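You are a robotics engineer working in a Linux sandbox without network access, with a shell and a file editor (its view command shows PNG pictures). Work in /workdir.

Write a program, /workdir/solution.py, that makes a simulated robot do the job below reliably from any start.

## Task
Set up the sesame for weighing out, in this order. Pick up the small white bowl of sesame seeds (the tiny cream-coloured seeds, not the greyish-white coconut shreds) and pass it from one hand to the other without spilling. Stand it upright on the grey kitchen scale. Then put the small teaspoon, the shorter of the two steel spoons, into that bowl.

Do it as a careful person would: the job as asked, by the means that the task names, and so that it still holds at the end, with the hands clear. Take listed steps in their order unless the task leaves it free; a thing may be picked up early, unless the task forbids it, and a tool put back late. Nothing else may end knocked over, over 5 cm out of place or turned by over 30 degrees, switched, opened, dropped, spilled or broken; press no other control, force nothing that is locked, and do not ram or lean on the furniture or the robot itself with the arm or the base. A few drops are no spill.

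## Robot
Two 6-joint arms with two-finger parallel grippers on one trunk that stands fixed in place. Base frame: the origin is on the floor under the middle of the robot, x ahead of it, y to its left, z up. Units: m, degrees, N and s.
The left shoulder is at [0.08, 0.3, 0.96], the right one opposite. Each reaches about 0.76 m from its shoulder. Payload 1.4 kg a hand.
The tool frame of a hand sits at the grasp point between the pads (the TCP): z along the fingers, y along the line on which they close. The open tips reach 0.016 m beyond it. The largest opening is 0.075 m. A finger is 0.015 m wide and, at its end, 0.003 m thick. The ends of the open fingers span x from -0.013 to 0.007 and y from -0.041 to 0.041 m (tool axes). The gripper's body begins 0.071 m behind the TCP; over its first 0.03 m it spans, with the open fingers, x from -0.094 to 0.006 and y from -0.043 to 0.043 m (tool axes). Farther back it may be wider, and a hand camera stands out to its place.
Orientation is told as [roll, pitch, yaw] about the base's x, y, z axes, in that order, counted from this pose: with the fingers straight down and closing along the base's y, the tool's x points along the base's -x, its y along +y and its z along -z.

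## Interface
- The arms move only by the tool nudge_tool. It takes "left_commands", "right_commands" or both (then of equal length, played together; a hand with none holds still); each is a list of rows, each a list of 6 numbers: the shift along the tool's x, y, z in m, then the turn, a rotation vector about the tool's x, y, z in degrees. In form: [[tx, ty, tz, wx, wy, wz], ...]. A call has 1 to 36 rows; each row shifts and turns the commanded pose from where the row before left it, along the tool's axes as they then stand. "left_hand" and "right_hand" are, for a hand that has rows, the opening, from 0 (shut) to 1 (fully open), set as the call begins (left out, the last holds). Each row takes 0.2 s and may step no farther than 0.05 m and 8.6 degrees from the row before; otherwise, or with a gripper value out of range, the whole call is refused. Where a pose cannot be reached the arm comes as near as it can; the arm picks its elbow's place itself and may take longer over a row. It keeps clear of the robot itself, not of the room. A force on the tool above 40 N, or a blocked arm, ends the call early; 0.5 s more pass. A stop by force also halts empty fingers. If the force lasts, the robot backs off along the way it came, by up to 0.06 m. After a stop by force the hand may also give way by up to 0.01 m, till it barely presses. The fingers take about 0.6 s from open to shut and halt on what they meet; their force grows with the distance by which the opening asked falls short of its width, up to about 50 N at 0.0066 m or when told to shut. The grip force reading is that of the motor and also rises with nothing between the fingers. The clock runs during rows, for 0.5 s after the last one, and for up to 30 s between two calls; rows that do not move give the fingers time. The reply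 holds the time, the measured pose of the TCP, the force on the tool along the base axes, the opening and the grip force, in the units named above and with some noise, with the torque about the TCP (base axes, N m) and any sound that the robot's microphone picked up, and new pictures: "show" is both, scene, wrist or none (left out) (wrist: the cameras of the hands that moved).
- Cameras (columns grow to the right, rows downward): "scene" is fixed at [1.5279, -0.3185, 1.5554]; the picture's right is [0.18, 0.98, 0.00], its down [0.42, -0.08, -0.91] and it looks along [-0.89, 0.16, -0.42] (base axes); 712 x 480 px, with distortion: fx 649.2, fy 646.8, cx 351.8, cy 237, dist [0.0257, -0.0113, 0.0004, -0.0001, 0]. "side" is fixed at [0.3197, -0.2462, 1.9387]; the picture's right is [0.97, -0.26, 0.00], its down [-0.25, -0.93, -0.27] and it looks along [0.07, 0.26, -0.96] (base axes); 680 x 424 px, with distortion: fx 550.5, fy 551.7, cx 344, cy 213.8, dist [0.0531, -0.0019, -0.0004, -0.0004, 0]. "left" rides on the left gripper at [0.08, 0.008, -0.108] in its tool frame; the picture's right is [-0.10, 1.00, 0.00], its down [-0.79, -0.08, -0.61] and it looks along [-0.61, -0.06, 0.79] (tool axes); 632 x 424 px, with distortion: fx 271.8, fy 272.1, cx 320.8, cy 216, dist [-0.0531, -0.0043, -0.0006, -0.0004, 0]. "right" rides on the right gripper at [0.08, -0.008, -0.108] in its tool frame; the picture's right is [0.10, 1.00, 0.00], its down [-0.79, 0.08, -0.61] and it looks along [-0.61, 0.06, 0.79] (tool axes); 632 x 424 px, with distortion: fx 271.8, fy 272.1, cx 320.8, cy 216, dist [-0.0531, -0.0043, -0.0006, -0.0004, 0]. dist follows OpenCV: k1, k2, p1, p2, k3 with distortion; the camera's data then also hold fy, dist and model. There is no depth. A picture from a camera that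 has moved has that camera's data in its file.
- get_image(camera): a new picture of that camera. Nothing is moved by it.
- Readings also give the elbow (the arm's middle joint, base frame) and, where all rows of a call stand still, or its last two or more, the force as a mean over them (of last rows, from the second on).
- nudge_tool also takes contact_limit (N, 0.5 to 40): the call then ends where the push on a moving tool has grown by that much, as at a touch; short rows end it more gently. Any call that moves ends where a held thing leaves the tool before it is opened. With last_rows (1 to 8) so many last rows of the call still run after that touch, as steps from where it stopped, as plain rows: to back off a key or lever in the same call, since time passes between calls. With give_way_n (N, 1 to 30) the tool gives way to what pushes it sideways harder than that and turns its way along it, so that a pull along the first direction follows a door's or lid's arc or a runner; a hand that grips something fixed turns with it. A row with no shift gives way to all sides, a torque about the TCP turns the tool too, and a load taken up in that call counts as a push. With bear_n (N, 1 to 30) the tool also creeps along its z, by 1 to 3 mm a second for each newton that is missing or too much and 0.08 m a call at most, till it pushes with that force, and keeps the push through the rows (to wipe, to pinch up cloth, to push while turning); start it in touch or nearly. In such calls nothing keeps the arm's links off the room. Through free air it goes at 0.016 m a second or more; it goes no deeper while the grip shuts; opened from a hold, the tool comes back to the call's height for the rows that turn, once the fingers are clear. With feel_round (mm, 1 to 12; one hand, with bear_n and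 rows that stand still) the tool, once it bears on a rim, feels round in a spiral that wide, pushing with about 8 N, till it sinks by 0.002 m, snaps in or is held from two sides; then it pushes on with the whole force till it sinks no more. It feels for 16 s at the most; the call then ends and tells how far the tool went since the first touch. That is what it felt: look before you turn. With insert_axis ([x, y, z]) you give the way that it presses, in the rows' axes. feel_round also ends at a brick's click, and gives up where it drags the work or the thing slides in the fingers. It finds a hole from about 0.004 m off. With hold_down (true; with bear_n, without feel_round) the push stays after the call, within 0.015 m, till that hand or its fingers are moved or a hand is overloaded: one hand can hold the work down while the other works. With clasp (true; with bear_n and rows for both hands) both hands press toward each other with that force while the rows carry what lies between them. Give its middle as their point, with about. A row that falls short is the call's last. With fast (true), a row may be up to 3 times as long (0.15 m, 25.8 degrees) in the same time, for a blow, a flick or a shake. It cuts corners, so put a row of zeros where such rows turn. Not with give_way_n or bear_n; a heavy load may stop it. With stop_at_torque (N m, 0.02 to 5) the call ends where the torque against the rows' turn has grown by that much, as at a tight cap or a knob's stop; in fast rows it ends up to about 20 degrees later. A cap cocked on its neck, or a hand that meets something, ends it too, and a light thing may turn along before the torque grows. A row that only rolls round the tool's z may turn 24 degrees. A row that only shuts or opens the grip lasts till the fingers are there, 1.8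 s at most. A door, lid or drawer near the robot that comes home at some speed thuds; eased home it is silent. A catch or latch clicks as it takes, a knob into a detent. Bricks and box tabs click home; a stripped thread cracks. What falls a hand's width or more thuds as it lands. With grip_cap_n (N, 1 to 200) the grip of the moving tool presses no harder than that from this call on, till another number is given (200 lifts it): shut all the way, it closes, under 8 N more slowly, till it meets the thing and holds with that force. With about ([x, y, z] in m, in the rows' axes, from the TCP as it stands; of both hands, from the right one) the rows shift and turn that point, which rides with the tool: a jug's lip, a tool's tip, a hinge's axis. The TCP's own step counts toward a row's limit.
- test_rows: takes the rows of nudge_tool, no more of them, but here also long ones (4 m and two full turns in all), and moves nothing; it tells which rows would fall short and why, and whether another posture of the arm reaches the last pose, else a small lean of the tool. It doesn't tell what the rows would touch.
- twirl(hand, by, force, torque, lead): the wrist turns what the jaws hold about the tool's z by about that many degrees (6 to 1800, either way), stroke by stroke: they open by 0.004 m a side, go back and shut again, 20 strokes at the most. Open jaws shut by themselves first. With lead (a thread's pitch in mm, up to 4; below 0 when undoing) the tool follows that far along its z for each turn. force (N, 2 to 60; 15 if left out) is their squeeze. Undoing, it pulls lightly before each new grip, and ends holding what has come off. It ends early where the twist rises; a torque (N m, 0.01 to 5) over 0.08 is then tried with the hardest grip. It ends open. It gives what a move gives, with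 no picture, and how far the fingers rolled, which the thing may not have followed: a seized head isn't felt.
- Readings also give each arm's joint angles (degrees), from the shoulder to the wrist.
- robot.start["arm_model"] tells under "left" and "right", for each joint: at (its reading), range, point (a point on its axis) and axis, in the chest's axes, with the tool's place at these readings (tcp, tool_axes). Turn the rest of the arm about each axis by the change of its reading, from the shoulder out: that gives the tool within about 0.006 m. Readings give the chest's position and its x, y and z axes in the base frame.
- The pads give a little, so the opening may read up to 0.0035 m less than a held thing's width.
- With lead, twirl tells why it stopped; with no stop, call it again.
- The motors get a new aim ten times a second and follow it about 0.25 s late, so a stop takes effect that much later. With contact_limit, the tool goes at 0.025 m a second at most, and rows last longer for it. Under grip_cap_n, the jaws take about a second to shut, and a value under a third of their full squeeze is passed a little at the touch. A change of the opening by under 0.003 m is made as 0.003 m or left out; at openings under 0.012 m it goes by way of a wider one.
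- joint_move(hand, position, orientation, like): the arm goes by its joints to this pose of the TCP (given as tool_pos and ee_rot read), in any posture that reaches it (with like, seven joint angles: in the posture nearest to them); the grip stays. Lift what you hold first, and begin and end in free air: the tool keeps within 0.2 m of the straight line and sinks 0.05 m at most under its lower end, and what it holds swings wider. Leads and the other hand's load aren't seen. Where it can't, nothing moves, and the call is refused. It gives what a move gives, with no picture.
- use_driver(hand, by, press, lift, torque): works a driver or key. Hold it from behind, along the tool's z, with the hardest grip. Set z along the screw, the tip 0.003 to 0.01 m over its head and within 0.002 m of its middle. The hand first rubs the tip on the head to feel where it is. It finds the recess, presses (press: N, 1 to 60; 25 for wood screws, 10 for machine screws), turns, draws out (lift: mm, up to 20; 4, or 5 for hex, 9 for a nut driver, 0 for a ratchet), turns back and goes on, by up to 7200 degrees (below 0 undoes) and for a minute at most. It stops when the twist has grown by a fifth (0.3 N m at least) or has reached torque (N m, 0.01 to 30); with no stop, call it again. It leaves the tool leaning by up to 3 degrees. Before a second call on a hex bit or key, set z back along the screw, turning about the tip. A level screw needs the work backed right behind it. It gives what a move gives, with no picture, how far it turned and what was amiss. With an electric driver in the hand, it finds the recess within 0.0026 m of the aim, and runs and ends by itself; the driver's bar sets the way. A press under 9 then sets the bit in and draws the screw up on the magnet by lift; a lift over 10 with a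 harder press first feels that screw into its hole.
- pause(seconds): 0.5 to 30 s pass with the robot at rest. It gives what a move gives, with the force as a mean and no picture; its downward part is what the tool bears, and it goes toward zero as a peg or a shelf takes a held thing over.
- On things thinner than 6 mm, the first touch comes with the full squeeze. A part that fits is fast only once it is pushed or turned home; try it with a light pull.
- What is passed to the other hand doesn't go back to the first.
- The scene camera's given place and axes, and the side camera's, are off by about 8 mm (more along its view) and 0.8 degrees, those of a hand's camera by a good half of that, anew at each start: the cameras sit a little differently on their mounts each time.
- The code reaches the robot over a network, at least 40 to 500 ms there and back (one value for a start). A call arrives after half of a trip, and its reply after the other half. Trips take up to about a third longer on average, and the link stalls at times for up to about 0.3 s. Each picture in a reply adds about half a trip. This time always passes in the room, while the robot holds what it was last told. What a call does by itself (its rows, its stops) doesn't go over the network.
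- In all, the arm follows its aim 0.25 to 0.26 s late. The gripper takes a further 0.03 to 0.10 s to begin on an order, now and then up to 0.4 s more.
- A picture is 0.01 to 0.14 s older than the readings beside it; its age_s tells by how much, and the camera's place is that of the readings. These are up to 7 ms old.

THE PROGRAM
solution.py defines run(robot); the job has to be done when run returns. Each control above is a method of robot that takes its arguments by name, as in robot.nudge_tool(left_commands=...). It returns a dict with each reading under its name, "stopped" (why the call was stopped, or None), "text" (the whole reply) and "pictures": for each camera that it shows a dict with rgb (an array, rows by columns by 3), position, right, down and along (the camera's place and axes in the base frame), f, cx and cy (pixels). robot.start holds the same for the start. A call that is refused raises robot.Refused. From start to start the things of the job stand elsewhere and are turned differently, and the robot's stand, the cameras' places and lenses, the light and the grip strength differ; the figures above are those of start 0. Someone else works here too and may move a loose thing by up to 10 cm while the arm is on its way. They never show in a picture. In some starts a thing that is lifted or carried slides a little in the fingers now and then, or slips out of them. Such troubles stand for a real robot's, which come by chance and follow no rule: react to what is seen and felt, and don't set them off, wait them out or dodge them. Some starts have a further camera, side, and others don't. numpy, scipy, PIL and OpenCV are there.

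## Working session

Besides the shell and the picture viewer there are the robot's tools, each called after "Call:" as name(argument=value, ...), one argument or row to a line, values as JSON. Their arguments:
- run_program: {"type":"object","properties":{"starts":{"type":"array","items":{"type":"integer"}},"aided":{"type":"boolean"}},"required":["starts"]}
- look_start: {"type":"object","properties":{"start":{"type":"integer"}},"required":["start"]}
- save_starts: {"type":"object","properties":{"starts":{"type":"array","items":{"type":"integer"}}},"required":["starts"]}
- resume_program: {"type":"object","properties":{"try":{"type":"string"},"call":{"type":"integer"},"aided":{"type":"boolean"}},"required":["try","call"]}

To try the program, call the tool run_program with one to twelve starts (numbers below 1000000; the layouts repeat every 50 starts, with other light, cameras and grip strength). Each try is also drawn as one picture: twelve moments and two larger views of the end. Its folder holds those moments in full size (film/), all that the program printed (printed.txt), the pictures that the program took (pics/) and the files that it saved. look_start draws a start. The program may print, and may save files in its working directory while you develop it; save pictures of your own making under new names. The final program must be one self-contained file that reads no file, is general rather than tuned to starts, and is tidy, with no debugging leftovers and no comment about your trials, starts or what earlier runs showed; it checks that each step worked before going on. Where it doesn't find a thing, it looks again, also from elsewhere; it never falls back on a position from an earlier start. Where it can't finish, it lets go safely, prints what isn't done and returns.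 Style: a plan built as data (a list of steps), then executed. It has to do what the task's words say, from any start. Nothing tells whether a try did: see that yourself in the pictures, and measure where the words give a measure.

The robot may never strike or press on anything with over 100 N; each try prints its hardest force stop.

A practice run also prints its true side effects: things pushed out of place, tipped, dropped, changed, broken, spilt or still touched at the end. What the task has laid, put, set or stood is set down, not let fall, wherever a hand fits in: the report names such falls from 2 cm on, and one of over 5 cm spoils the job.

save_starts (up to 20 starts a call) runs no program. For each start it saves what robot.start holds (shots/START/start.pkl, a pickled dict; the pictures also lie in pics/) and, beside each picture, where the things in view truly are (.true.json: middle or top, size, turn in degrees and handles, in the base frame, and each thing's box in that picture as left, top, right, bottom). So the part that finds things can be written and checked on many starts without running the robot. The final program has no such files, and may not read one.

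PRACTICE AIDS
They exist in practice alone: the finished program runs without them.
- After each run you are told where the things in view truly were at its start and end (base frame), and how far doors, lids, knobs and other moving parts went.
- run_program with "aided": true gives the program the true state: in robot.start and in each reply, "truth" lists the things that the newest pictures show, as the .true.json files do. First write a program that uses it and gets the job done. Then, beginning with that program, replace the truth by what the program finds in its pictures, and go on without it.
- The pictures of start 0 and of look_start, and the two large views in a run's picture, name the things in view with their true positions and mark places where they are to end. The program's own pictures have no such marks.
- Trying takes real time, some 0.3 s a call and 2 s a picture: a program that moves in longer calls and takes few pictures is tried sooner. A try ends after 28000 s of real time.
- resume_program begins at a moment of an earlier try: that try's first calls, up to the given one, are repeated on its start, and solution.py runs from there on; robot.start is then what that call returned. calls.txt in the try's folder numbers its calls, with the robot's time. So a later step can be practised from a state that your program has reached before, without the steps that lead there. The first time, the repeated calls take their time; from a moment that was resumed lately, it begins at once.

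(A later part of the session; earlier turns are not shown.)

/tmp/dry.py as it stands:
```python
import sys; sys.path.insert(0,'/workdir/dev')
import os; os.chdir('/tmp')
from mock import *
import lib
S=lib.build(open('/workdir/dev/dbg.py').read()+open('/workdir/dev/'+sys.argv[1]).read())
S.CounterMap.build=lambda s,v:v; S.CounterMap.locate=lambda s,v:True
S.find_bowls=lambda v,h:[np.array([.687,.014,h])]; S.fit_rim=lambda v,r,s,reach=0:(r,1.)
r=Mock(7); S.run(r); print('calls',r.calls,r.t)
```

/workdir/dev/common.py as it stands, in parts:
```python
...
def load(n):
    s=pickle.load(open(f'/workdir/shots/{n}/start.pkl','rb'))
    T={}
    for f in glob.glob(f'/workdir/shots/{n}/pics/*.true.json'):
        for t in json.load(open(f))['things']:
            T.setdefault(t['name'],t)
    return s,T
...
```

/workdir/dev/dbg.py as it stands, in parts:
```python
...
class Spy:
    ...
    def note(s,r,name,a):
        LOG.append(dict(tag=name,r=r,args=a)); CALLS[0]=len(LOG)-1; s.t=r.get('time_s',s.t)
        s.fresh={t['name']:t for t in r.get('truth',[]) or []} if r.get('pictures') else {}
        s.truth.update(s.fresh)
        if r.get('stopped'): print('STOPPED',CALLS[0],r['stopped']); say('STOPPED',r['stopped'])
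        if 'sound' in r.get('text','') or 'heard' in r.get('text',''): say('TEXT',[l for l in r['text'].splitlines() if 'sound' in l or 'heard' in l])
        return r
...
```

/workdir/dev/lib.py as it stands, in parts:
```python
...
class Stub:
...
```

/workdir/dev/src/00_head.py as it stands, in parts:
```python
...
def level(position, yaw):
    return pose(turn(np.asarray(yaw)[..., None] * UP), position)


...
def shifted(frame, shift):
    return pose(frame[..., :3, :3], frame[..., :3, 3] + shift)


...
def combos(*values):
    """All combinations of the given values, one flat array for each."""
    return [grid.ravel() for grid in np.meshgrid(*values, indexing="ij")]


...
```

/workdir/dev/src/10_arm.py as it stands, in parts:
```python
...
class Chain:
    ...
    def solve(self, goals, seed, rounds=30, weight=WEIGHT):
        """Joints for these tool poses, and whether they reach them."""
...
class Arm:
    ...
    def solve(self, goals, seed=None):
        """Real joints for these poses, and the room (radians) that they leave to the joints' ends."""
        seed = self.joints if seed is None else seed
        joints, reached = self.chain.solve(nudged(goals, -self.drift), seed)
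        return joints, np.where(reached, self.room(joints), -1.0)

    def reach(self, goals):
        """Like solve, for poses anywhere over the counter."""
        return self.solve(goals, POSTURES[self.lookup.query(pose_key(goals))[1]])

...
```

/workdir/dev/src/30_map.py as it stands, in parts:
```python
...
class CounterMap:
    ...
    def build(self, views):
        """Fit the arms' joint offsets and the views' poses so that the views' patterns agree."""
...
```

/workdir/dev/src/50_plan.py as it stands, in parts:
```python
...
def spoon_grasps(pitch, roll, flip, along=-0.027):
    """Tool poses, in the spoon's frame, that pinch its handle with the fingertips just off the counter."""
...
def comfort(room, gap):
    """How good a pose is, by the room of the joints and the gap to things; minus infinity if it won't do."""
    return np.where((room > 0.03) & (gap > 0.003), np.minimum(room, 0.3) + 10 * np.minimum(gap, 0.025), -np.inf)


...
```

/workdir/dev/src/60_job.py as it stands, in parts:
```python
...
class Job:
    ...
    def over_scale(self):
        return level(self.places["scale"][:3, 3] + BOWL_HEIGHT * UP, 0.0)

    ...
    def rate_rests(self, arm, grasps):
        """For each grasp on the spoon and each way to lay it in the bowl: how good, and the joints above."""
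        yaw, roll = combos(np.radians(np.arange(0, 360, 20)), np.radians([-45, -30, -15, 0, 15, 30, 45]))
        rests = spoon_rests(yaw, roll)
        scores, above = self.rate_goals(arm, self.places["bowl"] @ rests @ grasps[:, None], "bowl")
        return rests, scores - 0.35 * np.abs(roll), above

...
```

```bash
cd /workdir && cat dev/src/40_find.py dev/src/45_find2.py; cat dev/replay.py dev/nt.sh dev/pics.py; nproc
```

```text
# ---------------------------------------------------------------- finding the bowl

def rim_points(rim, count=90, radius=BOWL_RADIUS):
    return placed(rim, radius * heading(np.linspace(0, 2 * np.pi, count, endpoint=False)))


def bowl_outline(rim, view):
    """The points of a bowl, in its own frame, that make its outline in a view: on the rim or down the wall."""
    lean = np.radians(np.linspace(RIM_LEAN, 46, 40))[:, None]
    out = heading(np.linspace(0, 2 * np.pi, 90, endpoint=False))[:, None]
    normals = np.cos(lean) * out - np.sin(lean) * UP
    points = BOWL_RADIUS * out + WALL_CURVE * (normals - normals[:, :1])
    facing = (((inverse(rim) @ view.pose)[:3, 3] - points) * normals).sum(axis=-1) > 0
    return points[np.arange(len(points)), np.minimum(facing.sum(axis=1), len(lean) - 1)]


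def edge_field(image, sigma, faint):
    """The image's gradient along rows and columns, levelled so that every clear edge counts alike."""
    smooth = blur(np.log(image + 25.0), sigma)
    field = np.stack([cv2.Sobel(smooth, -1, 0, 1), cv2.Sobel(smooth, -1, 1, 0)]) / 8
    return field / (np.hypot(*field) + faint)


def find_bowls(views, height):
    """Middles of the white rims that lie level at this height, the clearest first."""
    grid = CounterMap.grid(height)
    cells = np.indices((91, 91)) - 45.0
    distance = np.hypot(*cells) + 1e-6
    ring = np.exp(-0.5 * (distance - BOWL_RADIUS / CounterMap.CELL) ** 2)
    ring /= ring.sum()
    total, worth = np.zeros((2,) + CounterMap.SHAPE)
    for view in views:
        colours, seen = view.flatten(grid)
        weight = seen / np.maximum(view.detail(grid) / 0.002, 1) ** 3
        grey = colours.mean(axis=2)
        bright = np.clip(blur(grey, 1.5) / 120, 0, 1)
        for part, direction in zip(edge_field(grey, 0.8, 0.015), cells / distance):
            total -= cv2.filter2D(part * bright * weight, -1, direction * ring)
        worth += cv2.filter2D(weight, -1, ring)
    score = total / (worth + 0.15)
    bowls = []
    for _ in range(10):
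        cell = np.unravel_index(score.argmax(), score.shape)
        if score[cell] < 0.25:
            break
        bowls.append(grid[cell])
        score[length(grid - grid[cell]) < 1.8 * BOWL_RADIUS] = 0
    return bowls


def creaminess(views, middle):
    """The share of a bowl's filling that is as bright and as cream-coloured as sesame."""
    x, y = combos(*[np.linspace(-0.032, 0.032, 25)] * 2)
    disc = np.column_stack([x, y, 0 * x])[np.hypot(x, y) < 0.032] + middle
    shares, weights = [0.0], [1e-3]
    for view in views:
        sight = unit(middle - view.pose[:3, 3])
        pixels = view.project(disc + 0.008 * (sight - UP) * [1, 1, 0])
        wall = view.project(rim_points(pose(np.eye(3), middle), radius=BOWL_RADIUS - 0.004))
        if view.shows(pixels).mean() < 0.7 or view.shows(wall).mean() < 0.5 or sight[2] > -0.4:
            continue
        filling, china = (np.stack([sample(view.rgb[..., c].astype(float), at[view.shows(at)]) for c in range(3)], -1)
                          for at in (pixels, wall))
        white = np.median(china[china.sum(axis=1) >= np.median(china.sum(axis=1))], axis=0)
        red, green, blue = (filling / white).T
        cream = (green > 0.93) & (blue < 0.97 * green) & (blue > 0.6 * red) & (red < 1.25 * green)
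        unclipped = np.where(filling[:, 1] < 250, 1.0, np.where(filling[:, 2] < 245, 0.3, 0.02))
        shares.append(np.average(cream, weights=unclipped))
        weights.append(unclipped.mean() * (0.002 / view.detail(middle[None])[0]) ** 2)
    return np.average(shares, weights=weights)


def fit_rim(view, rim, spread, reach):
    """Fit the rim's pose to the bowl's outline in a view. Also gives the share of that which was matched."""
    state = np.zeros(5)

    def moved(state):
        return nudged(rim, np.append(state * spread, 0.0))

    def errors(state, points, pixels, normals):
        return ((view.project(placed(moved(state), points)) - pixels) * normals).sum(axis=1)

    def costs(state, finds, width):
        misses = errors(state, *finds)
        return np.concatenate([state, np.sign(misses) * np.sqrt(np.log1p((misses / width) ** 2))])

    shade = blur(view.rgb.mean(axis=2) / 150, 0.7)
    for window in (reach, reach / 2, 0.002):
        points = bowl_outline(moved(state), view)
        pixels = view.project(placed(moved(state), points))
        normals = unit(np.roll(pixels, -1, axis=0) - np.roll(pixels, 1, axis=0) + 1e-9)[:, ::-1] * [1, -1]
        normals *= np.sign(((pixels - pixels.mean(axis=0)) * normals).sum())
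        span = max(2.0, window * view.focal[0] / length(rim[:3, 3] - view.pose[:3, 3]))
        steps = np.arange(-span, span, 0.25)
        scan = pixels[:, None] + steps[:, None] * normals[:, None]
        drop = sample(shade, scan - 0.7 * normals[:, None]) - sample(shade, scan + 0.7 * normals[:, None])
        best = (np.sqrt(np.maximum(drop, 0)) * (1 - 0.5 * (steps / span) ** 2)).argmax(axis=1)
        shown = view.shows(scan).all(axis=1)
        which = np.flatnonzero(shown & (drop[np.arange(len(best)), best] > 0.04))
        finds = (points[which], scan[which, best[which]], normals[which])
        state = least_squares(costs, state, args=(finds, max(0.8, span / 4)), max_nfev=30).x
    return moved(state), np.sum(np.abs(errors(state, *finds)) < 1.2) / max(shown.sum(), 40)


# ---------------------------------------------------------------- finding the scale and the teaspoon

SPOON_MATCH = 0.6        # the least scores that count as the teaspoon on the counter, and in the bowl
IN_BOWL_MATCH = 0.55


def peaks(score, count, apart):
    """Cells of the highest local maxima."""
    cells = np.argwhere(score >= cv2.dilate(score, np.ones((apart, apart), np.uint8)))
    return cells[np.argsort(-score[tuple(cells.T)])[:count]]


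def find_scale(views):
    """The pose of the middle of the scale's top, a bright rounded rectangle; None if it isn't seen."""
    grid = CounterMap.grid(COUNTER + SCALE_HEIGHT)[::2, ::2]
    fields, worth = np.zeros((2,) + grid.shape[:2], np.float32), np.zeros(grid.shape[:2], np.float32)
    for view in views:
        colours, seen = view.flatten(grid)
        weight = cv2.erode(seen.astype(np.float32), np.ones((5, 5))) / np.maximum(view.detail(grid) / 0.002, 1) ** 3
        fields += edge_field(colours[..., 2], 1.0, 0.05) * weight
        worth += weight
    fields /= worth + 0.02
    seen = worth / (worth + 0.02)
    x, y = (np.indices((101, 101)) - 50.0) * 2 * CounterMap.CELL
    best, found = 0.45, None
    for yaw in np.radians(np.arange(0, 180, 3)):
        across = np.abs(x * np.cos(yaw) + y * np.sin(yaw)) - SCALE_SIZE[0] / 2 + SCALE_CORNER
        along = np.abs(y * np.cos(yaw) - x * np.sin(yaw)) - SCALE_SIZE[1] / 2 + SCALE_CORNER
        outside = np.hypot(np.maximum(across, 0), np.maximum(along, 0)) - SCALE_CORNER
        outline = np.exp(-0.5 * (outside / 0.002) ** 2)
        outline /= outline.sum()
        normals = unit(np.stack(np.gradient(outside), axis=-1) + 1e-12) * outline[..., None]
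        score = -sum(cv2.filter2D(field, -1, normal, borderType=cv2.BORDER_CONSTANT)
                     for field, normal in zip(fields, np.moveaxis(normals, -1, 0)))
        score /= 0.4 + 0.6 * cv2.filter2D(seen, -1, outline, borderType=cv2.BORDER_CONSTANT)
        if score.max() > best:
            best, found = score.max(), level(grid[np.unravel_index(score.argmax(), score.shape)], yaw)
    find_scale.best = best
    return found


def spoon_scores(views, spoons):
    """How well the teaspoon's outline, at each of these poses, parts bright steel from dark stone."""
    along, half, height = SPOON_SHAPE.T
    middle = np.column_stack([along, 0 * along, height])
    sides = np.column_stack([0 * half, half + 0.004, 0 * half])
    ends = np.array([0, 0, -1])
    beyond = middle[ends] + np.outer([-0.011, -0.022, 0.017], [1, 0, 0])
    model = np.stack([np.vstack([middle, middle[ends]]), np.vstack([middle + sides, beyond]),
                      np.vstack([middle - sides, beyond])])
    points = placed(spoons, model.reshape(-1, 3)).reshape((len(spoons),) + model.shape)
    total, worth = np.zeros((2, len(spoons), model.shape[1]))
    for view in views:
        pixels = view.project(points.reshape(-1, 3)).reshape(points.shape[:-1] + (2,))
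        weight = view.shows(pixels).all(axis=1) * (0.002 / view.detail(spoons[:, :3, 3])[:, None]) ** 3
        inside, left, right = np.moveaxis(sample(view.shine, pixels), 1, 0)
        total += weight * np.tanh((inside - np.maximum(left, right)) / 0.5)
        worth += weight
    handle, head, tips = np.split(total / (worth + 0.03), [len(middle) - 3, len(middle)], axis=1)
    return 0.45 * handle.mean(axis=1) + 0.3 * head.mean(axis=1) + 0.25 * tips.mean(axis=1)


def refit_spoon(views, spoon, reach):
    """The spoon's pose refined round a guess, and its score."""
    for size in (reach, 0.003):
        steps = np.linspace(-1, 1, 11)
        along, across, yaw = combos(size * steps, size * steps, 20 * size * steps)
        changes = np.column_stack([along, across, 0 * yaw, yaw])
        scores = spoon_scores(views, spoon @ level(changes[:, :3], yaw))
        change = np.average(changes, axis=0, weights=np.exp((scores - scores.max()) / 0.02))
        spoon = spoon @ level(change[:3], change[3])
    return spoon, scores.max()


def find_spoon(views):
    """The teaspoon's pose on the counter, its x toward the head; None if it isn't seen."""
    grid = CounterMap.grid(COUNTER + SPOON_SHAPE[-2, 2])
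    total, worth = np.zeros((2,) + CounterMap.SHAPE, np.float32)
    for view in views:
        pixels = view.project(grid)
        weight = view.shows(pixels) * (0.002 / view.detail(grid)) ** 3
        total += sample(view.shine, pixels) * weight
        worth += weight
    seen = np.minimum(worth / 0.05, 1)
    shine = total / (worth + 1e-9)
    blobs = seen * (blur(shine * seen, 5) / (blur(seen, 5) + 1e-3) - blur(shine * seen, 12) / (blur(seen, 12) + 1e-3))
    heads = grid[tuple(peaks(blobs, 80, 9).T)] * [1, 1, 0] + COUNTER * UP
    index, yaw = combos(np.arange(len(heads)), np.radians(np.arange(0, 360, 3)))
    spoons = level(heads[index] - SPOON_SHAPE[-2, 0] * heading(yaw), yaw)
    scores = spoon_scores(views, spoons).reshape(len(heads), -1)
    guesses = spoons.reshape(scores.shape + (4, 4))[np.arange(len(heads)), scores.argmax(axis=1)]
    fits = [refit_spoon(views, guess, 0.008) for guess in guesses[np.argsort(-scores.max(axis=1))[:8]]]
    find_spoon.fits = fits
    spoon, score = max(fits, key=lambda fit: fit[1])
    return spoon if score > SPOON_MATCH else None


def spoon_in_bowl(view, rim):
    """How clearly a spoon's handle runs from within the filling out over the rim."""
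    along, half, height = SPOON_SHAPE[:-2].T
    middle = np.column_stack([along, 0 * along, height])
    sides = np.column_stack([0 * half, half + 0.003, 0 * half])
    azimuth, swing, pitch, inward = combos(np.radians(np.arange(0, 360, 1.5)), np.radians(np.arange(-24, 25, 4)),
                                           np.radians([12, 18, 24, 30]), [0.012, 0.024])
    crossings = level(BOWL_RADIUS * heading(azimuth), azimuth + np.pi + swing)
    spoons = rim @ crossings @ pose(turn(np.outer(pitch, [0, 1, 0])), np.zeros(3))
    spoons = spoons @ pose(np.eye(3), np.outer(inward, [1, 0, 0]) - 0.005 * UP)
    pixels = view.project(placed(spoons, np.vstack([middle, middle + sides, middle - sides])))
    colours = np.stack([sample(np.log(blur(view.rgb[..., c], 0.6) + 25), pixels) for c in range(3)], axis=-1)
    inside, left, right = np.split(colours, 3, axis=1)
    ridge = np.sqrt(np.maximum(((inside - left) * (inside - right)).mean(axis=-1), 0))
    return (np.tanh(ridge / 0.25) * view.shows(pixels[:, :len(middle)])).mean(axis=1).max()


"""replay a logged run through the current code (no robot): returns job; hooks may be installed before"""
from common import *; import lib,time
np.set_printoptions(precision=4,suppress=True,linewidth=190)
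class End(Exception): pass
def views_of(S,path):
    """all views of a run, located on that run's map"""
    L=pickle.load(open(path+'/log.pkl','rb')); cal=pickle.load(open(path+'/cal.pkl','rb'))
    rb=lib.Stub(L[0]['r']); arms={h:S.Arm(rb,h) for h in S.HANDS}; M=S.CounterMap(); M.pattern,M.known=cal['map']
    for h,a in arms.items(): a.offsets,a.eye=cal[h]
    out={}
    for i,e in enumerate(L):
        if e['tag'] in('nudge','pause'):
            for a in arms.values(): a.read(e['r'])
        if e['tag']=='image':
            h=e['args']['camera']; v=S.View(e['r']['pictures'][h],arms[h]); m=arms['left' if h=='right' else 'right']
            v.hide(*S.arm_balls(m,m.joints,m.opening,cargo=False)); v.truth={t['name']:t for t in e['r'].get('truth',[])}; v.tools={k:a.pose for k,a in arms.items()}
            out[i]=v
    return out,M,L
#!/bin/bash
# nt.sh run [from] [to] : condensed notes
awk -F'[][]' -v a=${2:-0} -v b=${3:-9999} '$2>=a && $2<=b' /workdir/runs/$1/notes.txt | grep -v '      took' | sed -e 's/array(//g; s/  */ /g; s/,z\[0.9, 0.91[48]\]//g; s/\[ /[/g; s/ \]/]/g' | cut -c1-230
from common import *; import sys
L=pickle.load(open(f'/workdir/runs/{sys.argv[1]}/log.pkl','rb')); ims=[]
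for i in map(int,sys.argv[2:]):
    im=np.array(list(L[i]['r']['pictures'].values())[0]['rgb']).copy(); cv2.putText(im,str(i),(5,415),0,.8,(255,255,0),2); ims.append(im)
save('a.png',tile(ims,2))
2
```

```bash
cd /workdir && cat dev/dry.py dev/held.py dev/lib.py dev/common.py; ls runs shots | head -80
```

```text
import sys; sys.path.insert(0,'/workdir/dev')
import os; os.chdir('/tmp')
from mock import *
import lib,io,contextlib
def dry(n,verbose=False):
    S=lib.build(open('/workdir/dev/dbg.py').read()); T=load(n)[1]
    def lv(t,z): return S.level([*t['centre'][:2],z],np.radians(t['yaw']))
    b=np.array(T['sesame bowl']['centre']); w=T.get('walnut bowl',{'centre':np.array(T['walnut piece']['centre'])*0+b+[.007,.115,0]})['centre']
    if abs(T['sesame bowl']['yaw']+90)>2: w=[.694,.129,0]
    S.CounterMap.build=lambda s,v:v; S.CounterMap.locate=lambda s,v:False; S.find_fingers=lambda a,v:None
    B=[np.array([*x[:2],.9485]) for x in(b,w,np.array(w)+[.05,-.216,0])]
    S.find_bowls=lambda v,h:list(B) if h<.95 else []; S.creaminess=lambda v,m:1.*(m is B[0]); S.fit_rim=lambda v,r,s,reach=0:(r,1.)
    S.find_scale=lambda v,*a:lv(T['kitchen scale'],.918); S.find_spoon=lambda v,*a:lv(T['teaspoon'],.9); S.refit_spoon=lambda v,s,r:(s,1.)
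    S.BOWL_WEIGHT=0.; S.Arm.STICKING=S.Arm.STICKING*.1; S.spoon_in_bowl=lambda *a:1.
    r=Mock(n); t=time.time(); o=io.StringIO()
    with contextlib.redirect_stdout(o): S.run(r)
    g=[l.split('grip 0.0 ')[1].split(' F=')[0] for l in S.NOTES if 'grip 0.0 ' in l]
    print(n,r.calls,round(r.t),round(time.time()-t),o.getvalue()[:300].replace('\n',' | ').replace(': the sesame bowl stands on the scale with the teaspoon in it.',''),[x[0]+x.split('q=')[1] for x in g],flush=True)
    if verbose: print('\n'.join(S.NOTES))
if __name__=='__main__':
    for n in sys.argv[1:]:
        if n!='-v': dry(int(n),'-v' in sys.argv)
from replay import *; import sys,re
S=lib.build()
for run in sys.argv[1:]:
    path='/workdir/runs/'+run
    N=open(path+'/notes.txt').read().splitlines(); V,M,L=views_of(S,path)
    grips=[(int(l[1:].split(']')[0]),l.split()[3]) for l in N if ' grip 0.0 ' in l]
    prev=None
    for i,v in V.items():
        if i<39 or 'sesame bowl' not in v.truth: continue
        T=v.truth['sesame bowl']; h='left' if v.arm.name=='right' else 'right'
        g=[k for k,a in grips if k<i and a==h[0]]
        if T['foot_top_z'][0]<.924 or not g or g[-1]==prev: continue
        prev=g[-1]
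        M.locate(v); est=[l for l in N if 'see_bowl' in l and int(l[1:].split(']')[0]) in(i,i+1)][0]
        c=np.array(re.search(r'\[([-\d. ]+)\] tilt',est).group(1).split(),float)
        if '008' in run: c=np.array(T['centre'])+[0,0,.024]+([.005,-.002,0] if '10' in run else [-.004,-.006,0])
        rim,sh=S.fit_rim(v,S.level(c,0.),S.IN_HAND,.012)
        G=S.inverse(rim)@v.tools[h]; p=G[:3,3]; az=np.arctan2(p[1],p[0]); y=G[:3,1]; flip=np.sign(y[:2]@p[:2]); n=y*flip
        daz=(np.arctan2(n[1],n[0])-az+np.pi)%(2*np.pi)-np.pi
        down=np.cross(n,np.cross(n,[0,0,1.])); down/=np.linalg.norm(down); lean=np.arctan2(-G[:3,2]@np.cross(y,down),G[:3,2]@down)
        bodyaz=(np.degrees(np.arctan2(*(rim[:3,:3]@n)[1::-1]))-T['yaw'])%360
        print(f'{run:12s} {i:3d} {h[0]} flip {flip:+.0f} lean {np.degrees(lean):3.0f} r {np.hypot(*p[:2])*1e3:.1f} z {p[2]*1e3:5.1f} daz*flip {np.degrees(daz)*flip:5.1f} wall lean {np.degrees(np.arcsin(-n[2])):.1f} normal az in bowl {bodyaz:.0f} share {sh:.2f}')
import glob,types,sys
import common
def build(extra=''):
    src=''.join(open(f).read() for f in sorted(glob.glob('/workdir/dev/src/*.py')))+extra
    m=types.ModuleType('sol'); sys.modules['sol']=m; exec(compile(src,'sol','exec'),m.__dict__); return m
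class Stub:
    def __init__(s,start): s.start=start
import pickle, json, glob, os, numpy as np, cv2
def load(n):
    s=pickle.load(open(f'/workdir/shots/{n}/start.pkl','rb'))
    T={}
    for f in glob.glob(f'/workdir/shots/{n}/pics/*.true.json'):
        for t in json.load(open(f))['things']:
            T.setdefault(t['name'],t)
    return s,T
def save(name,rgb): cv2.imwrite('/workdir/view/'+name,cv2.cvtColor(np.ascontiguousarray(rgb),cv2.COLOR_RGB2BGR))
def tile(ims,cols):
    h=max(i.shape[0] for i in ims); w=max(i.shape[1] for i in ims)
    rows=(len(ims)+cols-1)//cols
    o=np.zeros((rows*h,cols*w,3),np.uint8)
    for k,i in enumerate(ims):
        o[k//cols*h:k//cols*h+i.shape[0],k%cols*w:k%cols*w+i.shape[1]]=i
    return o
from kin import *
def camT(p):
    R=np.c_[p['right'],p['down'],p['along']]; U,_,V=np.linalg.svd(R)
    return pose(U@V,p['position'])
def camK(p): return np.array([[p['f'],0,p['cx']],[0,p.get('fy',p['f']),p['cy']],[0,0,1.]]),np.array(p.get('dist',np.zeros(5)),float)
def proj(p,X,T=None):
    T=camT(p) if T is None else T; K,D=camK(p)
    Xc=(np.atleast_2d(X)-T[:3,3])@T[:3,:3]
    x=Xc[:,:2]/np.maximum(Xc[:,2:],1e-3); r2=(x**2).sum(1,keepdims=True)
    u=x*(1+D[0]*r2+D[1]*r2**2)+np.c_[2*D[2]*x[:,0]*x[:,1]+D[3]*(r2[:,0]+2*x[:,0]**2),D[2]*(r2[:,0]+2*x[:,1]**2)+2*D[3]*x[:,0]*x[:,1]]
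    u=u*[K[0,0],K[1,1]]+K[:2,2]
    u[(r2[:,0]>3.2)|(Xc[:,2]<1e-3)]=np.nan
    return u
def circle(c,r,n=60):
    a=np.linspace(0,2*np.pi,n); return np.array(c)+r*np.c_[np.cos(a),np.sin(a),0*a]
def rect(t,z):
    c=np.array(t['centre']);a=np.radians(t['yaw']);u=np.array([np.cos(a),np.sin(a),0]);v=np.array([-u[1],u[0],0]);c[2]=z
    P=[c+u*t['size'][0]/2*i+v*t['size'][1]/2*j for i,j in((1,1),(1,-1),(-1,-1),(-1,1),(1,1))]
    return np.vstack([np.linspace(P[i],P[i+1],15) for i in range(4)])
def draw(im,uv,col=(0,255,0),s=1):
    for u in uv:
        if np.isfinite(u).all() and abs(u).max()<5000: cv2.circle(im,(int(round((u[0]+.5)*s-.5)),int(round((u[1]+.5)*s-.5))),1 if s>1 else 0,col,-1)
def log(run): return pickle.load(open(glob.glob(f'/workdir/runs/{run:03d}_*/log.pkl')[0],'rb'))
def tr(r,name):
    for x in r.get('truth',[]):
        if x['name']==name: return x
runs:
003_start5
004_start6
005_start6
006_start7
007_start0
007_start1
007_start10
007_start2
007_start3
007_start4
007_start8
007_start9
008_start0
008_start10
009_start1
009_start2
009_start3
009_start4
009_start5
009_start6
010_start6
011_start6
012_start6
013_start6
014_start6

shots:
0
1
10
11
12
13
14
15
16
17
18
19
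2
20
21
22
23
24
25
26
27
28
29
3
30
31
32
33
34
35
36
37
38
39
4
5
6
7
8
9
```

```bash
cd /workdir/dev && cat > t20.py <<'EOF'
from common import *; import lib,sys
S=lib.build()
for n in range(40):
    s,T=load(n)
    job=S.Job(lib.Stub(s))
    def lv(t,z): return S.level([*t['centre'][:2],z],np.radians(t['yaw']))
    b=np.array(T['sesame bowl']['centre']); w=T.get('walnut bowl',{'centre':b+[.007,.115,0]})['centre']
    job.other_bowls=[S.level([*x[:2],.9485],0.) for x in(w,np.array(w)+[.05,-.216,0])]
    job.note('scale',lv(T['kitchen scale'],.918)); job.note('bowl',job.over_scale()); spoon=lv(T['teaspoon'],.9); job.note('spoon',spoon)
    pitch, roll, flip = S.combos(np.radians(np.arange(-50, 51, 10)), np.radians([-24, -12, 0, 12, 24]), [-1, 1])
    grasps=S.spoon_grasps(pitch,roll,flip); out=''
    for arm in job.arms:
        hovers = S.shifted(grasps, S.HOVER * S.UP + np.outer(flip < 0, [0.04, 0, 0]))
        joints, room = arm.reach(spoon @ grasps)
        above, ra = arm.solve(spoon @ hovers, joints); _,rb=arm.solve(S.shifted(spoon@grasps,.025*S.UP),joints)
        room=np.minimum(np.minimum(room,ra),rb)
        sc=S.comfort(room, job.gap(arm, joints, .021, "spoon", other=False))
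        out+=' | '+arm.name[0]
        for r in (0,12,24):
            idx=np.flatnonzero(np.isfinite(sc)&(np.abs(np.abs(np.degrees(roll))-r)<1))
            if not len(idx): out+='      -        '; continue
            rs=job.rate_rests(arm,grasps[idx])[1].max(axis=1)
            tot=sc[idx]+np.maximum(rs,-2); k=tot.argmax()
            out+=f' p{np.degrees(pitch[idx[k]]):3.0f} {room[idx[k]]:.2f} {max(rs[k],-1):5.2f}'
    print(n,np.round(spoon[:2,3],2),round(T['teaspoon']['yaw']),np.round(job.places['scale'][:2,3],2),out,flush=True)
EOF
timeout 500 python t20.py
```

```text
0 [0.47 0.17] 142 [ 0.41 -0.19]  | l p-30 0.73  0.46 p-30 0.84  0.55 p-30 0.97  0.55 | r      -              -              -        
1 [0.35 0.14] -84 [ 0.39 -0.15]  | l p 10 0.30  0.37 p  0 0.41  0.46 p-10 0.48  0.46 | r p-40 0.65  0.40 p-30 0.63  0.55 p-30 0.91  0.55
2 [ 0.57 -0.03] -104 [ 0.44 -0.34]  | l      -              -         p 40 0.26 -1.00 | r      -         p-40 0.43  0.39 p-30 0.54  0.55
3 [0.49 0.12] -82 [ 0.44 -0.2 ]  | l p 30 0.30  0.16 p 10 0.37  0.28 p  0 0.54  0.37 | r      -              -         p-30 0.33  0.55
4 [0.49 0.24] -156 [ 0.46 -0.06]  | l p-30 0.65  0.55 p-30 0.46  0.55 p-30 1.01  0.55 | r      -              -              -        
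5 [0.45 0.13] -95 [ 0.46 -0.09]  | l p 20 0.27  0.28 p  0 0.36  0.38 p-10 0.59  0.52 | r      -         p-40 0.52  0.40 p-30 0.45  0.55
6 [0.55 0.15] -8 [ 0.46 -0.12]  | l p 20 0.32  0.28 p 20 0.39  0.37 p 20 0.47  0.46 | r      -              -              -        
7 [0.46 0.13] 33 [ 0.52 -0.11]  | l p 30 0.40  0.28 p 10 0.43  0.36 p  0 0.56  0.43 | r p 40 0.65  0.37 p 40 0.52  0.46 p 40 0.38  0.50
8 [0.49 0.18] -56 [ 0.41 -0.19]  | l p 20 0.37  0.28 p 20 0.60  0.37 p  0 0.41  0.44 | r      -              -              -        
9 [0.56 0.1 ] -43 [ 0.55 -0.24]  | l p 30 0.53 -1.00 p 20 0.33 -1.00 p 40 1.15  0.17 | r      -              -              -        
10 [0.52 0.13] 120 [ 0.5  -0.19]  | l p-30 0.47  0.22 p-20 0.48  0.36 p-30 0.96  0.44 | r      -              -              -        
11 [0.47 0.15] -130 [ 0.51 -0.14]  | l p-40 0.27  0.40 p-30 0.55  0.46 p-30 0.73  0.55 | r      -              -              -        
12 [0.37 0.15] -123 [ 0.4  -0.15]  | l p-30 0.18  0.55 p-30 0.40  0.55 p-30 0.40  0.55 | r p-40 0.69  0.40 p-40 0.68  0.40 p-40 0.73  0.37
13 [0.42 0.21] 135 [ 0.49 -0.14]  | l p-40 0.91  0.40 p-30 0.85  0.46 p-30 0.92  0.55 | r      -              -              -        
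14 [0.38 0.19] 173 [ 0.37 -0.17]  | l p-30 0.78  0.55 p-30 0.72  0.55 p-30 0.65  0.55 | r      -         p-30 0.10  0.46 p-30 0.54  0.55
15 [0.47 0.08] 78 [ 0.47 -0.14]  | l p-30 0.05  0.46 p-30 0.45  0.49 p-30 0.64  0.55 | r      -         p 30 0.59  0.46 p 20 0.55  0.55
16 [0.4  0.06] 51 [ 0.48 -0.13]  | l p 10 0.11  0.28 p-20 0.29  0.46 p-10 0.39  0.46 | r p 20 0.36  0.37 p 20 0.39  0.46 p 20 0.42  0.55
17 [0.49 0.01] 35 [ 0.5  -0.22]  | l p 30 0.08 -1.00 p 20 0.28  0.27 p 20 0.70  0.28 | r p 30 0.63  0.37 p 30 0.63  0.46 p 30 0.64  0.55
18 [0.43 0.12] -168 [ 0.5 -0.2]  | l p-20 0.42  0.28 p-30 0.82  0.34 p-30 1.02  0.44 | r p-40 0.36  0.40 p-30 0.24  0.55 p-30 0.64  0.55
19 [0.43 0.13] -163 [ 0.48 -0.22]  | l p-20 0.40  0.28 p-30 0.36  0.33 p-30 1.02  0.44 | r p-40 0.32  0.40 p-40 0.65  0.39 p-30 0.53  0.55
20 [0.53 0.11] 65 [ 0.46 -0.16]  | l      -         p 10 0.21  0.35 p-30 0.24  0.55 | r      -         p 40 0.45  0.46 p 40 0.69  0.55
21 [0.5  0.14] -46 [ 0.51 -0.04]  | l p 20 0.38  0.28 p 20 0.55  0.37 p 10 0.45  0.46 | r      -              -              -        
22 [0.55 0.1 ] -79 [ 0.49 -0.24]  | l p 40 0.29 -1.00 p 20 0.33  0.04 p 20 0.72  0.28 | r      -              -              -        
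23 [0.34 0.17] -121 [ 0.45 -0.07]  | l p-20 0.21  0.55 p-30 0.32  0.55 p-30 0.31  0.55 | r p-40 0.74  0.40 p-30 0.14  0.55 p-30 0.17  0.55
24 [0.5  0.12] 10 [ 0.45 -0.13]  | l p 20 0.33  0.28 p 20 0.55  0.37 p 20 0.75  0.46 | r      -         p 40 0.53  0.46 p 30 0.46  0.55
25 [0.46 0.02] 156 [ 0.43 -0.14]  | l p-30 0.68  0.55 p-30 0.61  0.55 p-30 0.84  0.55 | r p-40 0.23  0.40 p-30 0.50  0.55 p-20 0.73  0.55
26 [0.52 0.12] -93 [ 0.44 -0.1 ]  | l p 30 0.13  0.29 p 20 0.30  0.37 p-10 0.46  0.55 | r      -              -         p-40 0.32  0.37
27 [0.49 0.12] -126 [ 0.48 -0.18]  | l p-40 0.04  0.40 p-30 0.42  0.46 p-20 0.66  0.46 | r      -              -         p-40 0.21  0.37
28 [0.44 0.05] 115 [ 0.48 -0.17]  | l p-40 0.88  0.40 p-30 0.81  0.46 p-20 0.76  0.46 | r      -         p  0 0.15  0.55 p-10 0.40  0.55
29 [0.5  0.22] -60 [ 0.47 -0.14]  | l p 20 0.30  0.28 p 10 0.41  0.37 p  0 0.50  0.37 | r      -              -              -        
30 [0.38 0.17] 110 [ 0.46 -0.2 ]  | l p-30 0.56  0.37 p-40 0.78  0.39 p-20 0.85  0.46 | r      -         p 40 0.60  0.46 p 20 0.57  0.55
31 [0.46 0.17] -40 [ 0.46 -0.08]  | l p 20 0.49  0.37 p 10 0.38  0.37 p 10 0.49  0.46 | r      -              -              -        
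32 [0.5 0.1] 62 [ 0.46 -0.21]  | l      -         p 20 0.27  0.28 p-20 0.32  0.46 | r p 40 0.52  0.37 p 40 0.71  0.46 p 30 0.48  0.55
33 [0.47 0.08] 125 [ 0.43 -0.17]  | l p-30 0.64  0.46 p-30 0.80  0.55 p-30 0.97  0.55 | r      -              -         p-10 0.32  0.55
34 [0.56 0.24] 76 [ 0.43 -0.11]  | l      -         p 20 0.27  0.37 p-10 0.34  0.55 | r      -              -              -        
35 [0.49 0.13] 113 [ 0.48 -0.24]  | l p-30 0.47  0.22 p-30 0.73  0.32 p-20 0.80  0.37 | r      -              -         p 40 0.34  0.55
36 [0.38 0.15] -77 [ 0.45 -0.08]  | l p 20 0.41  0.37 p  0 0.39  0.39 p-10 0.44  0.53 | r p-40 0.28  0.40 p-30 0.40  0.55 p-30 0.81  0.55
37 [0.41 0.14] 5 [ 0.41 -0.13]  | l p 10 0.30  0.36 p 10 0.45  0.44 p  0 0.37  0.46 | r p 40 0.29  0.37 p 30 0.44  0.46 p 20 0.57  0.55
38 [0.46 0.08] 92 [ 0.45 -0.2 ]  | l p-40 0.45  0.40 p-30 0.64  0.46 p-20 0.82  0.46 | r p 40 0.41  0.37 p 30 0.52  0.46 p 10 0.37  0.55
39 [0.56 0.11] -59 [ 0.46 -0.21]  | l p 30 0.38 -1.00 p 20 0.38  0.28 p 10 0.37  0.37 | r      -              -              -        
```

```bash
cd /workdir && for r in 009_start2 009_start3; do echo == $r; a=$(grep -n 'pick up the teaspoon' runs/$r/notes.txt | head -1 | sed 's/.*\[\([0-9]*\)\] ==.*/\1/'); dev/nt.sh $r $a | grep -v 'note spoon None' | head -42 | cut -c1-200; done
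```

```text
== 009_start2
[103] look left 379 drift [-0.3 1.8 -4.9] [0.6 0.1 -0.3] bowl=[0.444, -0.338, 0.943],y-122.0,t0,z[0.918, 0.967] scale=[0.445, -0.339, 0.909],y179.0,t0 teaspoon=[0.572, -0.033, 0.907],y-104.0,t0
[103] see_bowl True 1.0 [0.4317 -0.3405 0.9665] tilt [0. 0.]
[103] ===== pick up the teaspoon t 242.9
[104] travel l p=[0.3681 0.3815 1.1133] q=[-15 0 75 76 90 0] F=[0.8, 0.2, 0.8] o=0.0749
[105] travel r p=[0.5566 -0.0502 0.9685] q=[25 49 40 62 74 -50] F=[-5.1, -2.9, -1.6] o=0.0749
[107] look right 487 drift [-0.6 -3.4 -1.8] [-0.1 0. -0.1] bowl=[0.444, -0.338, 0.943],y-122.0,t0,z[0.918, 0.967] scale=[0.445, -0.339, 0.909],y179.0,t0 teaspoon=[0.572, -0.033, 0.907],y-104.0,t0
[107] note spoon ([0.5629, -0.0365, 0.9]), -102) 0.88
[107] glide TROUBLE the right arm cannot reach along its way
[107] RAISED Trouble('the right arm cannot reach along its way') 
[109] ===== pick up the teaspoon t 262.6
[110] travel r p=[0.5543 -0.0488 0.9608] q=[31 46 49 55 90 -52] F=[6.5, 2.6, 1.6] o=0.0749
[112] look right 438 drift [-0.2 -2.5 -2.3] [-0.2 0.2 -0.] bowl=[0.444, -0.338, 0.943],y-122.0,t0,z[0.918, 0.967] scale=[0.445, -0.339, 0.909],y179.0,t0 teaspoon=[0.572, -0.033, 0.907],y-104.0,t0
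[112] note spoon ([0.5619, -0.0402, 0.9]), -103) 0.94
[113] glide r p=[0.564 -0.0112 0.939] q=[34 54 40 55 93 -48] F=[-9.6, -7.8, -3.1] o=0.0277 err=[-0.8 -0.3 -2.8] [-0.1 0.4 0.1]
[115] look right 272 drift [-0.6 -3.1 -2.] [-0.2 0.1 0.] bowl=[0.444, -0.338, 0.943],y-122.0,t0,z[0.918, 0.967] scale=[0.445, -0.339, 0.909],y179.0,t0 teaspoon=[0.572, -0.033, 0.907],y-104.0,t0
[116] glide r p=[0.5622 -0.0122 0.9233] q=[34 52 47 50 92 -48] F=[4.8, 3.4, 3.9] o=0.0277 err=[1. 0.6 -7.1] [-0.2 0.4 -0.]
[120] settle r p=[0.5648 -0.0109 0.9222] q=[34 53 46 50 92 -48] F=[5.4, 3.4, 8.5] o=0.0277 err=[-1.5 -0.6 -5.9] [-0.4 0.7 0.1]
[121] grip 0.0 r p=[0.5665 -0.0097 0.9175] q=[34 54 45 50 93 -48] F=[-5.5, -4.4, 1.6] o=0.0012
[121] RAISED Trouble('the spoon is not where it was') 
[124] grip 0.022 r p=[0.5732 -0.0103 0.9225] q=[34 54 45 48 93 -48] F=[0.8, 1.1, -0.7] o=0.0222
[125] ===== find the teaspoon t 289.2
[126] travel r p=[0.3674 -0.3809 1.1132] q=[-15 0 76 76 90 0] F=[4.0, -0.4, 2.8] o=0.0222
[127] travel l p=[0.4681 0.0166 1.2693] q=[41 20 38 63 93 -99] F=[-2.7, 3.4, -5.0] o=0.0749
[129] look left 987 drift [-0.1 1.6 -2.2] [0.1 0.3 -0.2] bowl=[0.444, -0.338, 0.943],y-122.0,t0,z[0.918, 0.967] scale=[0.445, -0.339, 0.909],y179.0,t0 teaspoon=[0.572, -0.031, 0.907],y-124.0,t13,z[0.8
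[129] note spoon ([0.562 , -0.0357, 0.9]), -123) 0.94
[129] ===== pick up the teaspoon t 305.4
[130] travel l p=[0.3687 0.3813 1.1132] q=[-15 0 75 76 90 0] F=[2.2, 0.8, 2.1] o=0.0749
[131] travel r p=[0.5533 -0.0491 0.968] q=[23 42 55 48 68 -28] F=[-9.7, -4.3, -3.0] o=0.0749
[133] look right 519 drift [-0.1 -2.8 -1.1] [-0.2 0.1 -0.1] bowl=[0.444, -0.338, 0.943],y-122.0,t0,z[0.918, 0.967] scale=[0.445, -0.339, 0.909],y179.0,t0 teaspoon=[0.572, -0.031, 0.907],y-124.0,t13,z[
[133] note spoon ([0.5631, -0.0331, 0.9]), -124) 0.9
[134] glide r p=[0.577 -0.0127 0.9391] q=[26 54 41 49 71 -25] F=[-4.3, -2.4, -0.6] o=0.0281 err=[-1. -1.1 -2.7] [0. 0.7 -0.1]
[136] look right 327 drift [-0.8 -4. -2.1] [-0.2 0. -0.1] bowl=[0.444, -0.338, 0.943],y-122.0,t0,z[0.918, 0.967] scale=[0.445, -0.339, 0.909],y179.0,t0 teaspoon=[0.572, -0.031, 0.907],y-124.0,t13,z[0.
[137] glide r p=[0.5759 -0.014 0.9176] q=[26 54 46 44 71 -24] F=[7.5, 3.2, 1.8] o=0.0281 err=[0. 0.2 -1.2] [-0. 0. 0.]
[137] settle r p=[0.5759 -0.014 0.9176] q=[26 54 46 44 71 -24] F=[7.5, 3.2, 1.8] o=0.0281 err=[0. 0.2 -1.2] [-0. 0. 0.]
[138] grip 0.0 r p=[0.5771 -0.0139 0.9174] q=[26 53 47 43 71 -24] F=[4.8, 1.5, 1.4] o=0.0062
[140] ===== put the teaspoon into the bowl t 334.1
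[141] travel r p=[0.4616 -0.298 1.0424] q=[-19 4 105 32 28 -47] F=[3.2, -2.1, 1.3] o=0.0062
[143] look right 69 drift [-1.1 -6.7 1.9] [0.3 0.1 -0.3] bowl=[0.444, -0.338, 0.943],y-122.0,t0,z[0.918, 0.967] scale=[0.445, -0.339, 0.909],y179.0,t0 teaspoon=[0.463, -0.311, 1.021],y-129.0,t31,z[0.9
[145] travel l p=[0.3749 -0.2154 1.2129] q=[63 27 56 25 92 -86] F=[-3.1, 4.2, -2.9] o=0.0749
[147] look left 171 drift [-0.3 1.1 -4.1] [0.8 0.1 -0.3] bowl=[0.444, -0.338, 0.943],y-122.0,t0,z[0.918, 0.967] scale=[0.445, -0.339, 0.909],y179.0,t0 teaspoon=[0.462, -0.311, 1.021],y-129.0,t31,z[0.9
[147] see_bowl True 0.96 [0.4318 -0.3411 0.9665] tilt [0. 0.]
[148] glide r p=[0.4611 -0.3024 1.0031] q=[-19 5 113 22 28 -48] F=[-1.3, -1.2, 1.9] o=0.0062 err=[0. -0.2 -2.] [0.3 0.6 -0.4]
== 009_start3
[84] look right 684 drift [-1.1 0.4 -0.2] [0.3 -0.1 -0.1] bowl=[0.439, -0.204, 0.943],y-74.0,t0,z[0.918, 0.967] scale=[0.441, -0.205, 0.909],y-90.0,t0 teaspoon=[0.486, 0.118, 0.907],y-82.0,t0
[84] see_bowl True 0.89 [0.4306 -0.2177 0.9665] tilt [0. 0.]
[84] ===== pick up the teaspoon t 209.6
[85] travel l p=[0.3699 0.3817 1.1146] q=[-15 0 75 76 90 0] F=[2.6, 0.0, 1.2] o=0.0221
[86] travel r p=[0.4871 0.0836 0.9716] q=[42 42 55 46 78 -57] F=[-4.2, -4.8, -1.0] o=0.0748
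[88] look right 624 drift [1.8 -3.8 -2.6] [-0.7 0.1 -0.1] bowl=[0.439, -0.204, 0.943],y-74.0,t0,z[0.918, 0.967] scale=[0.441, -0.205, 0.909],y-90.0,t0 teaspoon=[0.486, 0.118, 0.907],y-82.0,t0
[88] note spoon ([0.4874, 0.1027, 0.9]), -84) 0.95
[89] glide r p=[0.4812 0.1281 0.9383] q=[47 50 49 43 81 -53] F=[-3.7, -4.3, -2.0] o=0.0283 err=[-1.3 -0.4 -2.3] [-0.2 0.3 -0.2]
[91] look right 461 drift [2. -4.1 -3.7] [-0.7 0.1 -0.1] bowl=[0.439, -0.204, 0.943],y-74.0,t0,z[0.918, 0.967] scale=[0.441, -0.205, 0.909],y-90.0,t0 teaspoon=[0.486, 0.118, 0.907],y-82.0,t0
[92] glide r p=[0.4797 0.1266 0.9232] q=[47 49 53 40 81 -52] F=[4.2, 3.4, 5.2] o=0.0283 err=[0.2 1.1 -7.1] [-0.2 -0.1 0.2]
[96] settle r p=[0.4794 0.1268 0.9215] q=[47 49 54 39 81 -53] F=[-6.6, -7.5, 4.5] o=0.0283 err=[0.5 0.9 -5.5] [-0.3 0.2 0.1]
[97] grip 0.0 r p=[0.4829 0.1304 0.9159] q=[47 50 55 37 81 -53] F=[-3.2, -4.6, 3.4] o=0.0
[97] RAISED Trouble('the spoon is not where it was') 
[100] grip 0.022 r p=[0.4913 0.1318 0.9211] q=[47 50 55 35 82 -53] F=[-2.8, -3.9, 1.8] o=0.0217
[101] ===== find the teaspoon t 248.9
[102] travel r p=[0.3682 -0.3831 1.1114] q=[-15 0 76 76 90 0] F=[2.9, 0.2, 2.5] o=0.0221
[104] travel l p=[0.3165 -0.0048 1.2266] q=[69 4 66 69 124 -99] F=[-0.4, 2.8, -3.3] o=0.0748
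[106] look left 1448 drift [-2.1 -1.5 -3.3] [0.5 0. -0.1] bowl=[0.439, -0.204, 0.943],y-74.0,t0,z[0.918, 0.967] scale=[0.441, -0.205, 0.909],y-90.0,t0 teaspoon=[0.514, 0.123, 0.907],y-85.0,t13,z[0.897
[106] note spoon ([0.5156, 0.1058, 0.9]), -84) 0.95
[106] ===== pick up the teaspoon t 268.1
[108] travel l p=[0.367 0.3808 1.1138] q=[-15 0 75 76 90 0] F=[1.9, -0.7, -0.6] o=0.0748
[109] travel r p=[0.5133 0.0905 0.9686] q=[41 52 39 53 78 -57] F=[-5.9, -6.1, -2.0] o=0.075
[111] look right 563 drift [0.8 -4.7 -3.6] [-0.6 0.1 -0.2] bowl=[0.439, -0.204, 0.943],y-74.0,t0,z[0.918, 0.967] scale=[0.441, -0.205, 0.909],y-90.0,t0 teaspoon=[0.514, 0.123, 0.907],y-85.0,t13,z[0.89
[111] note spoon ([0.5155, 0.1057, 0.9]), -85) 0.95
[112] glide r p=[0.5113 0.131 0.9441] q=[45 62 25 54 81 -53] F=[-9.7, -9.8, 1.4] o=0.0281 err=[-2.8 -0.1 -8.] [-0.8 0.9 0.2]
[114] look right 462 drift [-4.2 -10.2 -7.1] [-0.6 0. -0.1] bowl=[0.439, -0.204, 0.943],y-74.0,t0,z[0.918, 0.967] scale=[0.441, -0.205, 0.909],y-90.0,t0 teaspoon=[0.514, 0.123, 0.907],y-85.0,t13,z[0.8
[114] glide TROUBLE the right arm cannot reach along its way
[114] RAISED Trouble('the right arm cannot reach along its way') 
[117] grip 0.0281 r p=[0.5055 0.125 0.9368] q=[45 63 24 55 81 -53] F=[-5.4, -5.7, -1.1] o=0.0281
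[118] ===== pick up the teaspoon t 300.8
[119] travel r p=[0.3681 -0.3831 1.1109] q=[-15 0 76 75 90 0] F=[3.6, -0.3, 2.7] o=0.0281
[120] travel l p=[0.5114 0.1315 0.9683] q=[21 34 63 63 77 -65] F=[-5.1, 1.6, -2.1] o=0.0748
[122] look left 501 drift [1.4 2.2 0.1] [0.1 -0.1 0.3] bowl=[0.439, -0.204, 0.943],y-74.0,t0,z[0.918, 0.967] scale=[0.441, -0.205, 0.909],y-90.0,t0 teaspoon=[0.514, 0.123, 0.907],y-85.0,t13,z[0.897, 0
[122] note spoon ([0.5159, 0.1048, 0.9]), -85) 0.97
[123] glide l p=[0.5107 0.1308 0.9379] q=[21 34 71 56 77 -64] F=[2.5, -0.7, 1.2] o=0.0283 err=[0.5 -0.6 -0.8] [-0.1 -0.4 0.1]
[125] look left 400 drift [1.5 2.3 -0.4] [0.1 -0. 0.2] bowl=[0.439, -0.204, 0.943],y-74.0,t0,z[0.918, 0.967] scale=[0.441, -0.205, 0.909],y-90.0,t0 teaspoon=[0.514, 0.123, 0.907],y-85.0,t13,z[0.897, 0
[126] glide l p=[0.5103 0.1304 0.9206] q=[21 34 75 52 77 -64] F=[2.9, -0.2, 4.3] o=0.0283 err=[0.9 -0.2 -3.6] [0.2 -0.1 -0.2]
[130] settle l p=[0.5105 0.1307 0.9201] q=[21 34 75 52 77 -64] F=[1.4, -0.7, 7.0] o=0.0283 err=[0.7 -0.4 -3.] [-0. -0. -0.1]
[131] grip 0.0 l p=[0.5127 0.129 0.9188] q=[21 34 76 51 77 -64] F=[-0.4, -0.2, 3.6] o=0.0019
[133] ===== put the teaspoon into the bowl t 336.1
[134] travel l p=[0.4497 -0.1704 1.0328] q=[59 38 64 29 107 -97] F=[3.0, -6.2, 1.5] o=0.0018
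[136] look left 730 drift [0.3 2. -6.8] [0.7 0.1 -0.3] bowl=[0.439, -0.204, 0.943],y-74.0,t0,z[0.918, 0.967] scale=[0.441, -0.205, 0.909],y-90.0,t0 teaspoon=[0.453, -0.171, 1.008],y-135.0,t49,z[0.957,
```

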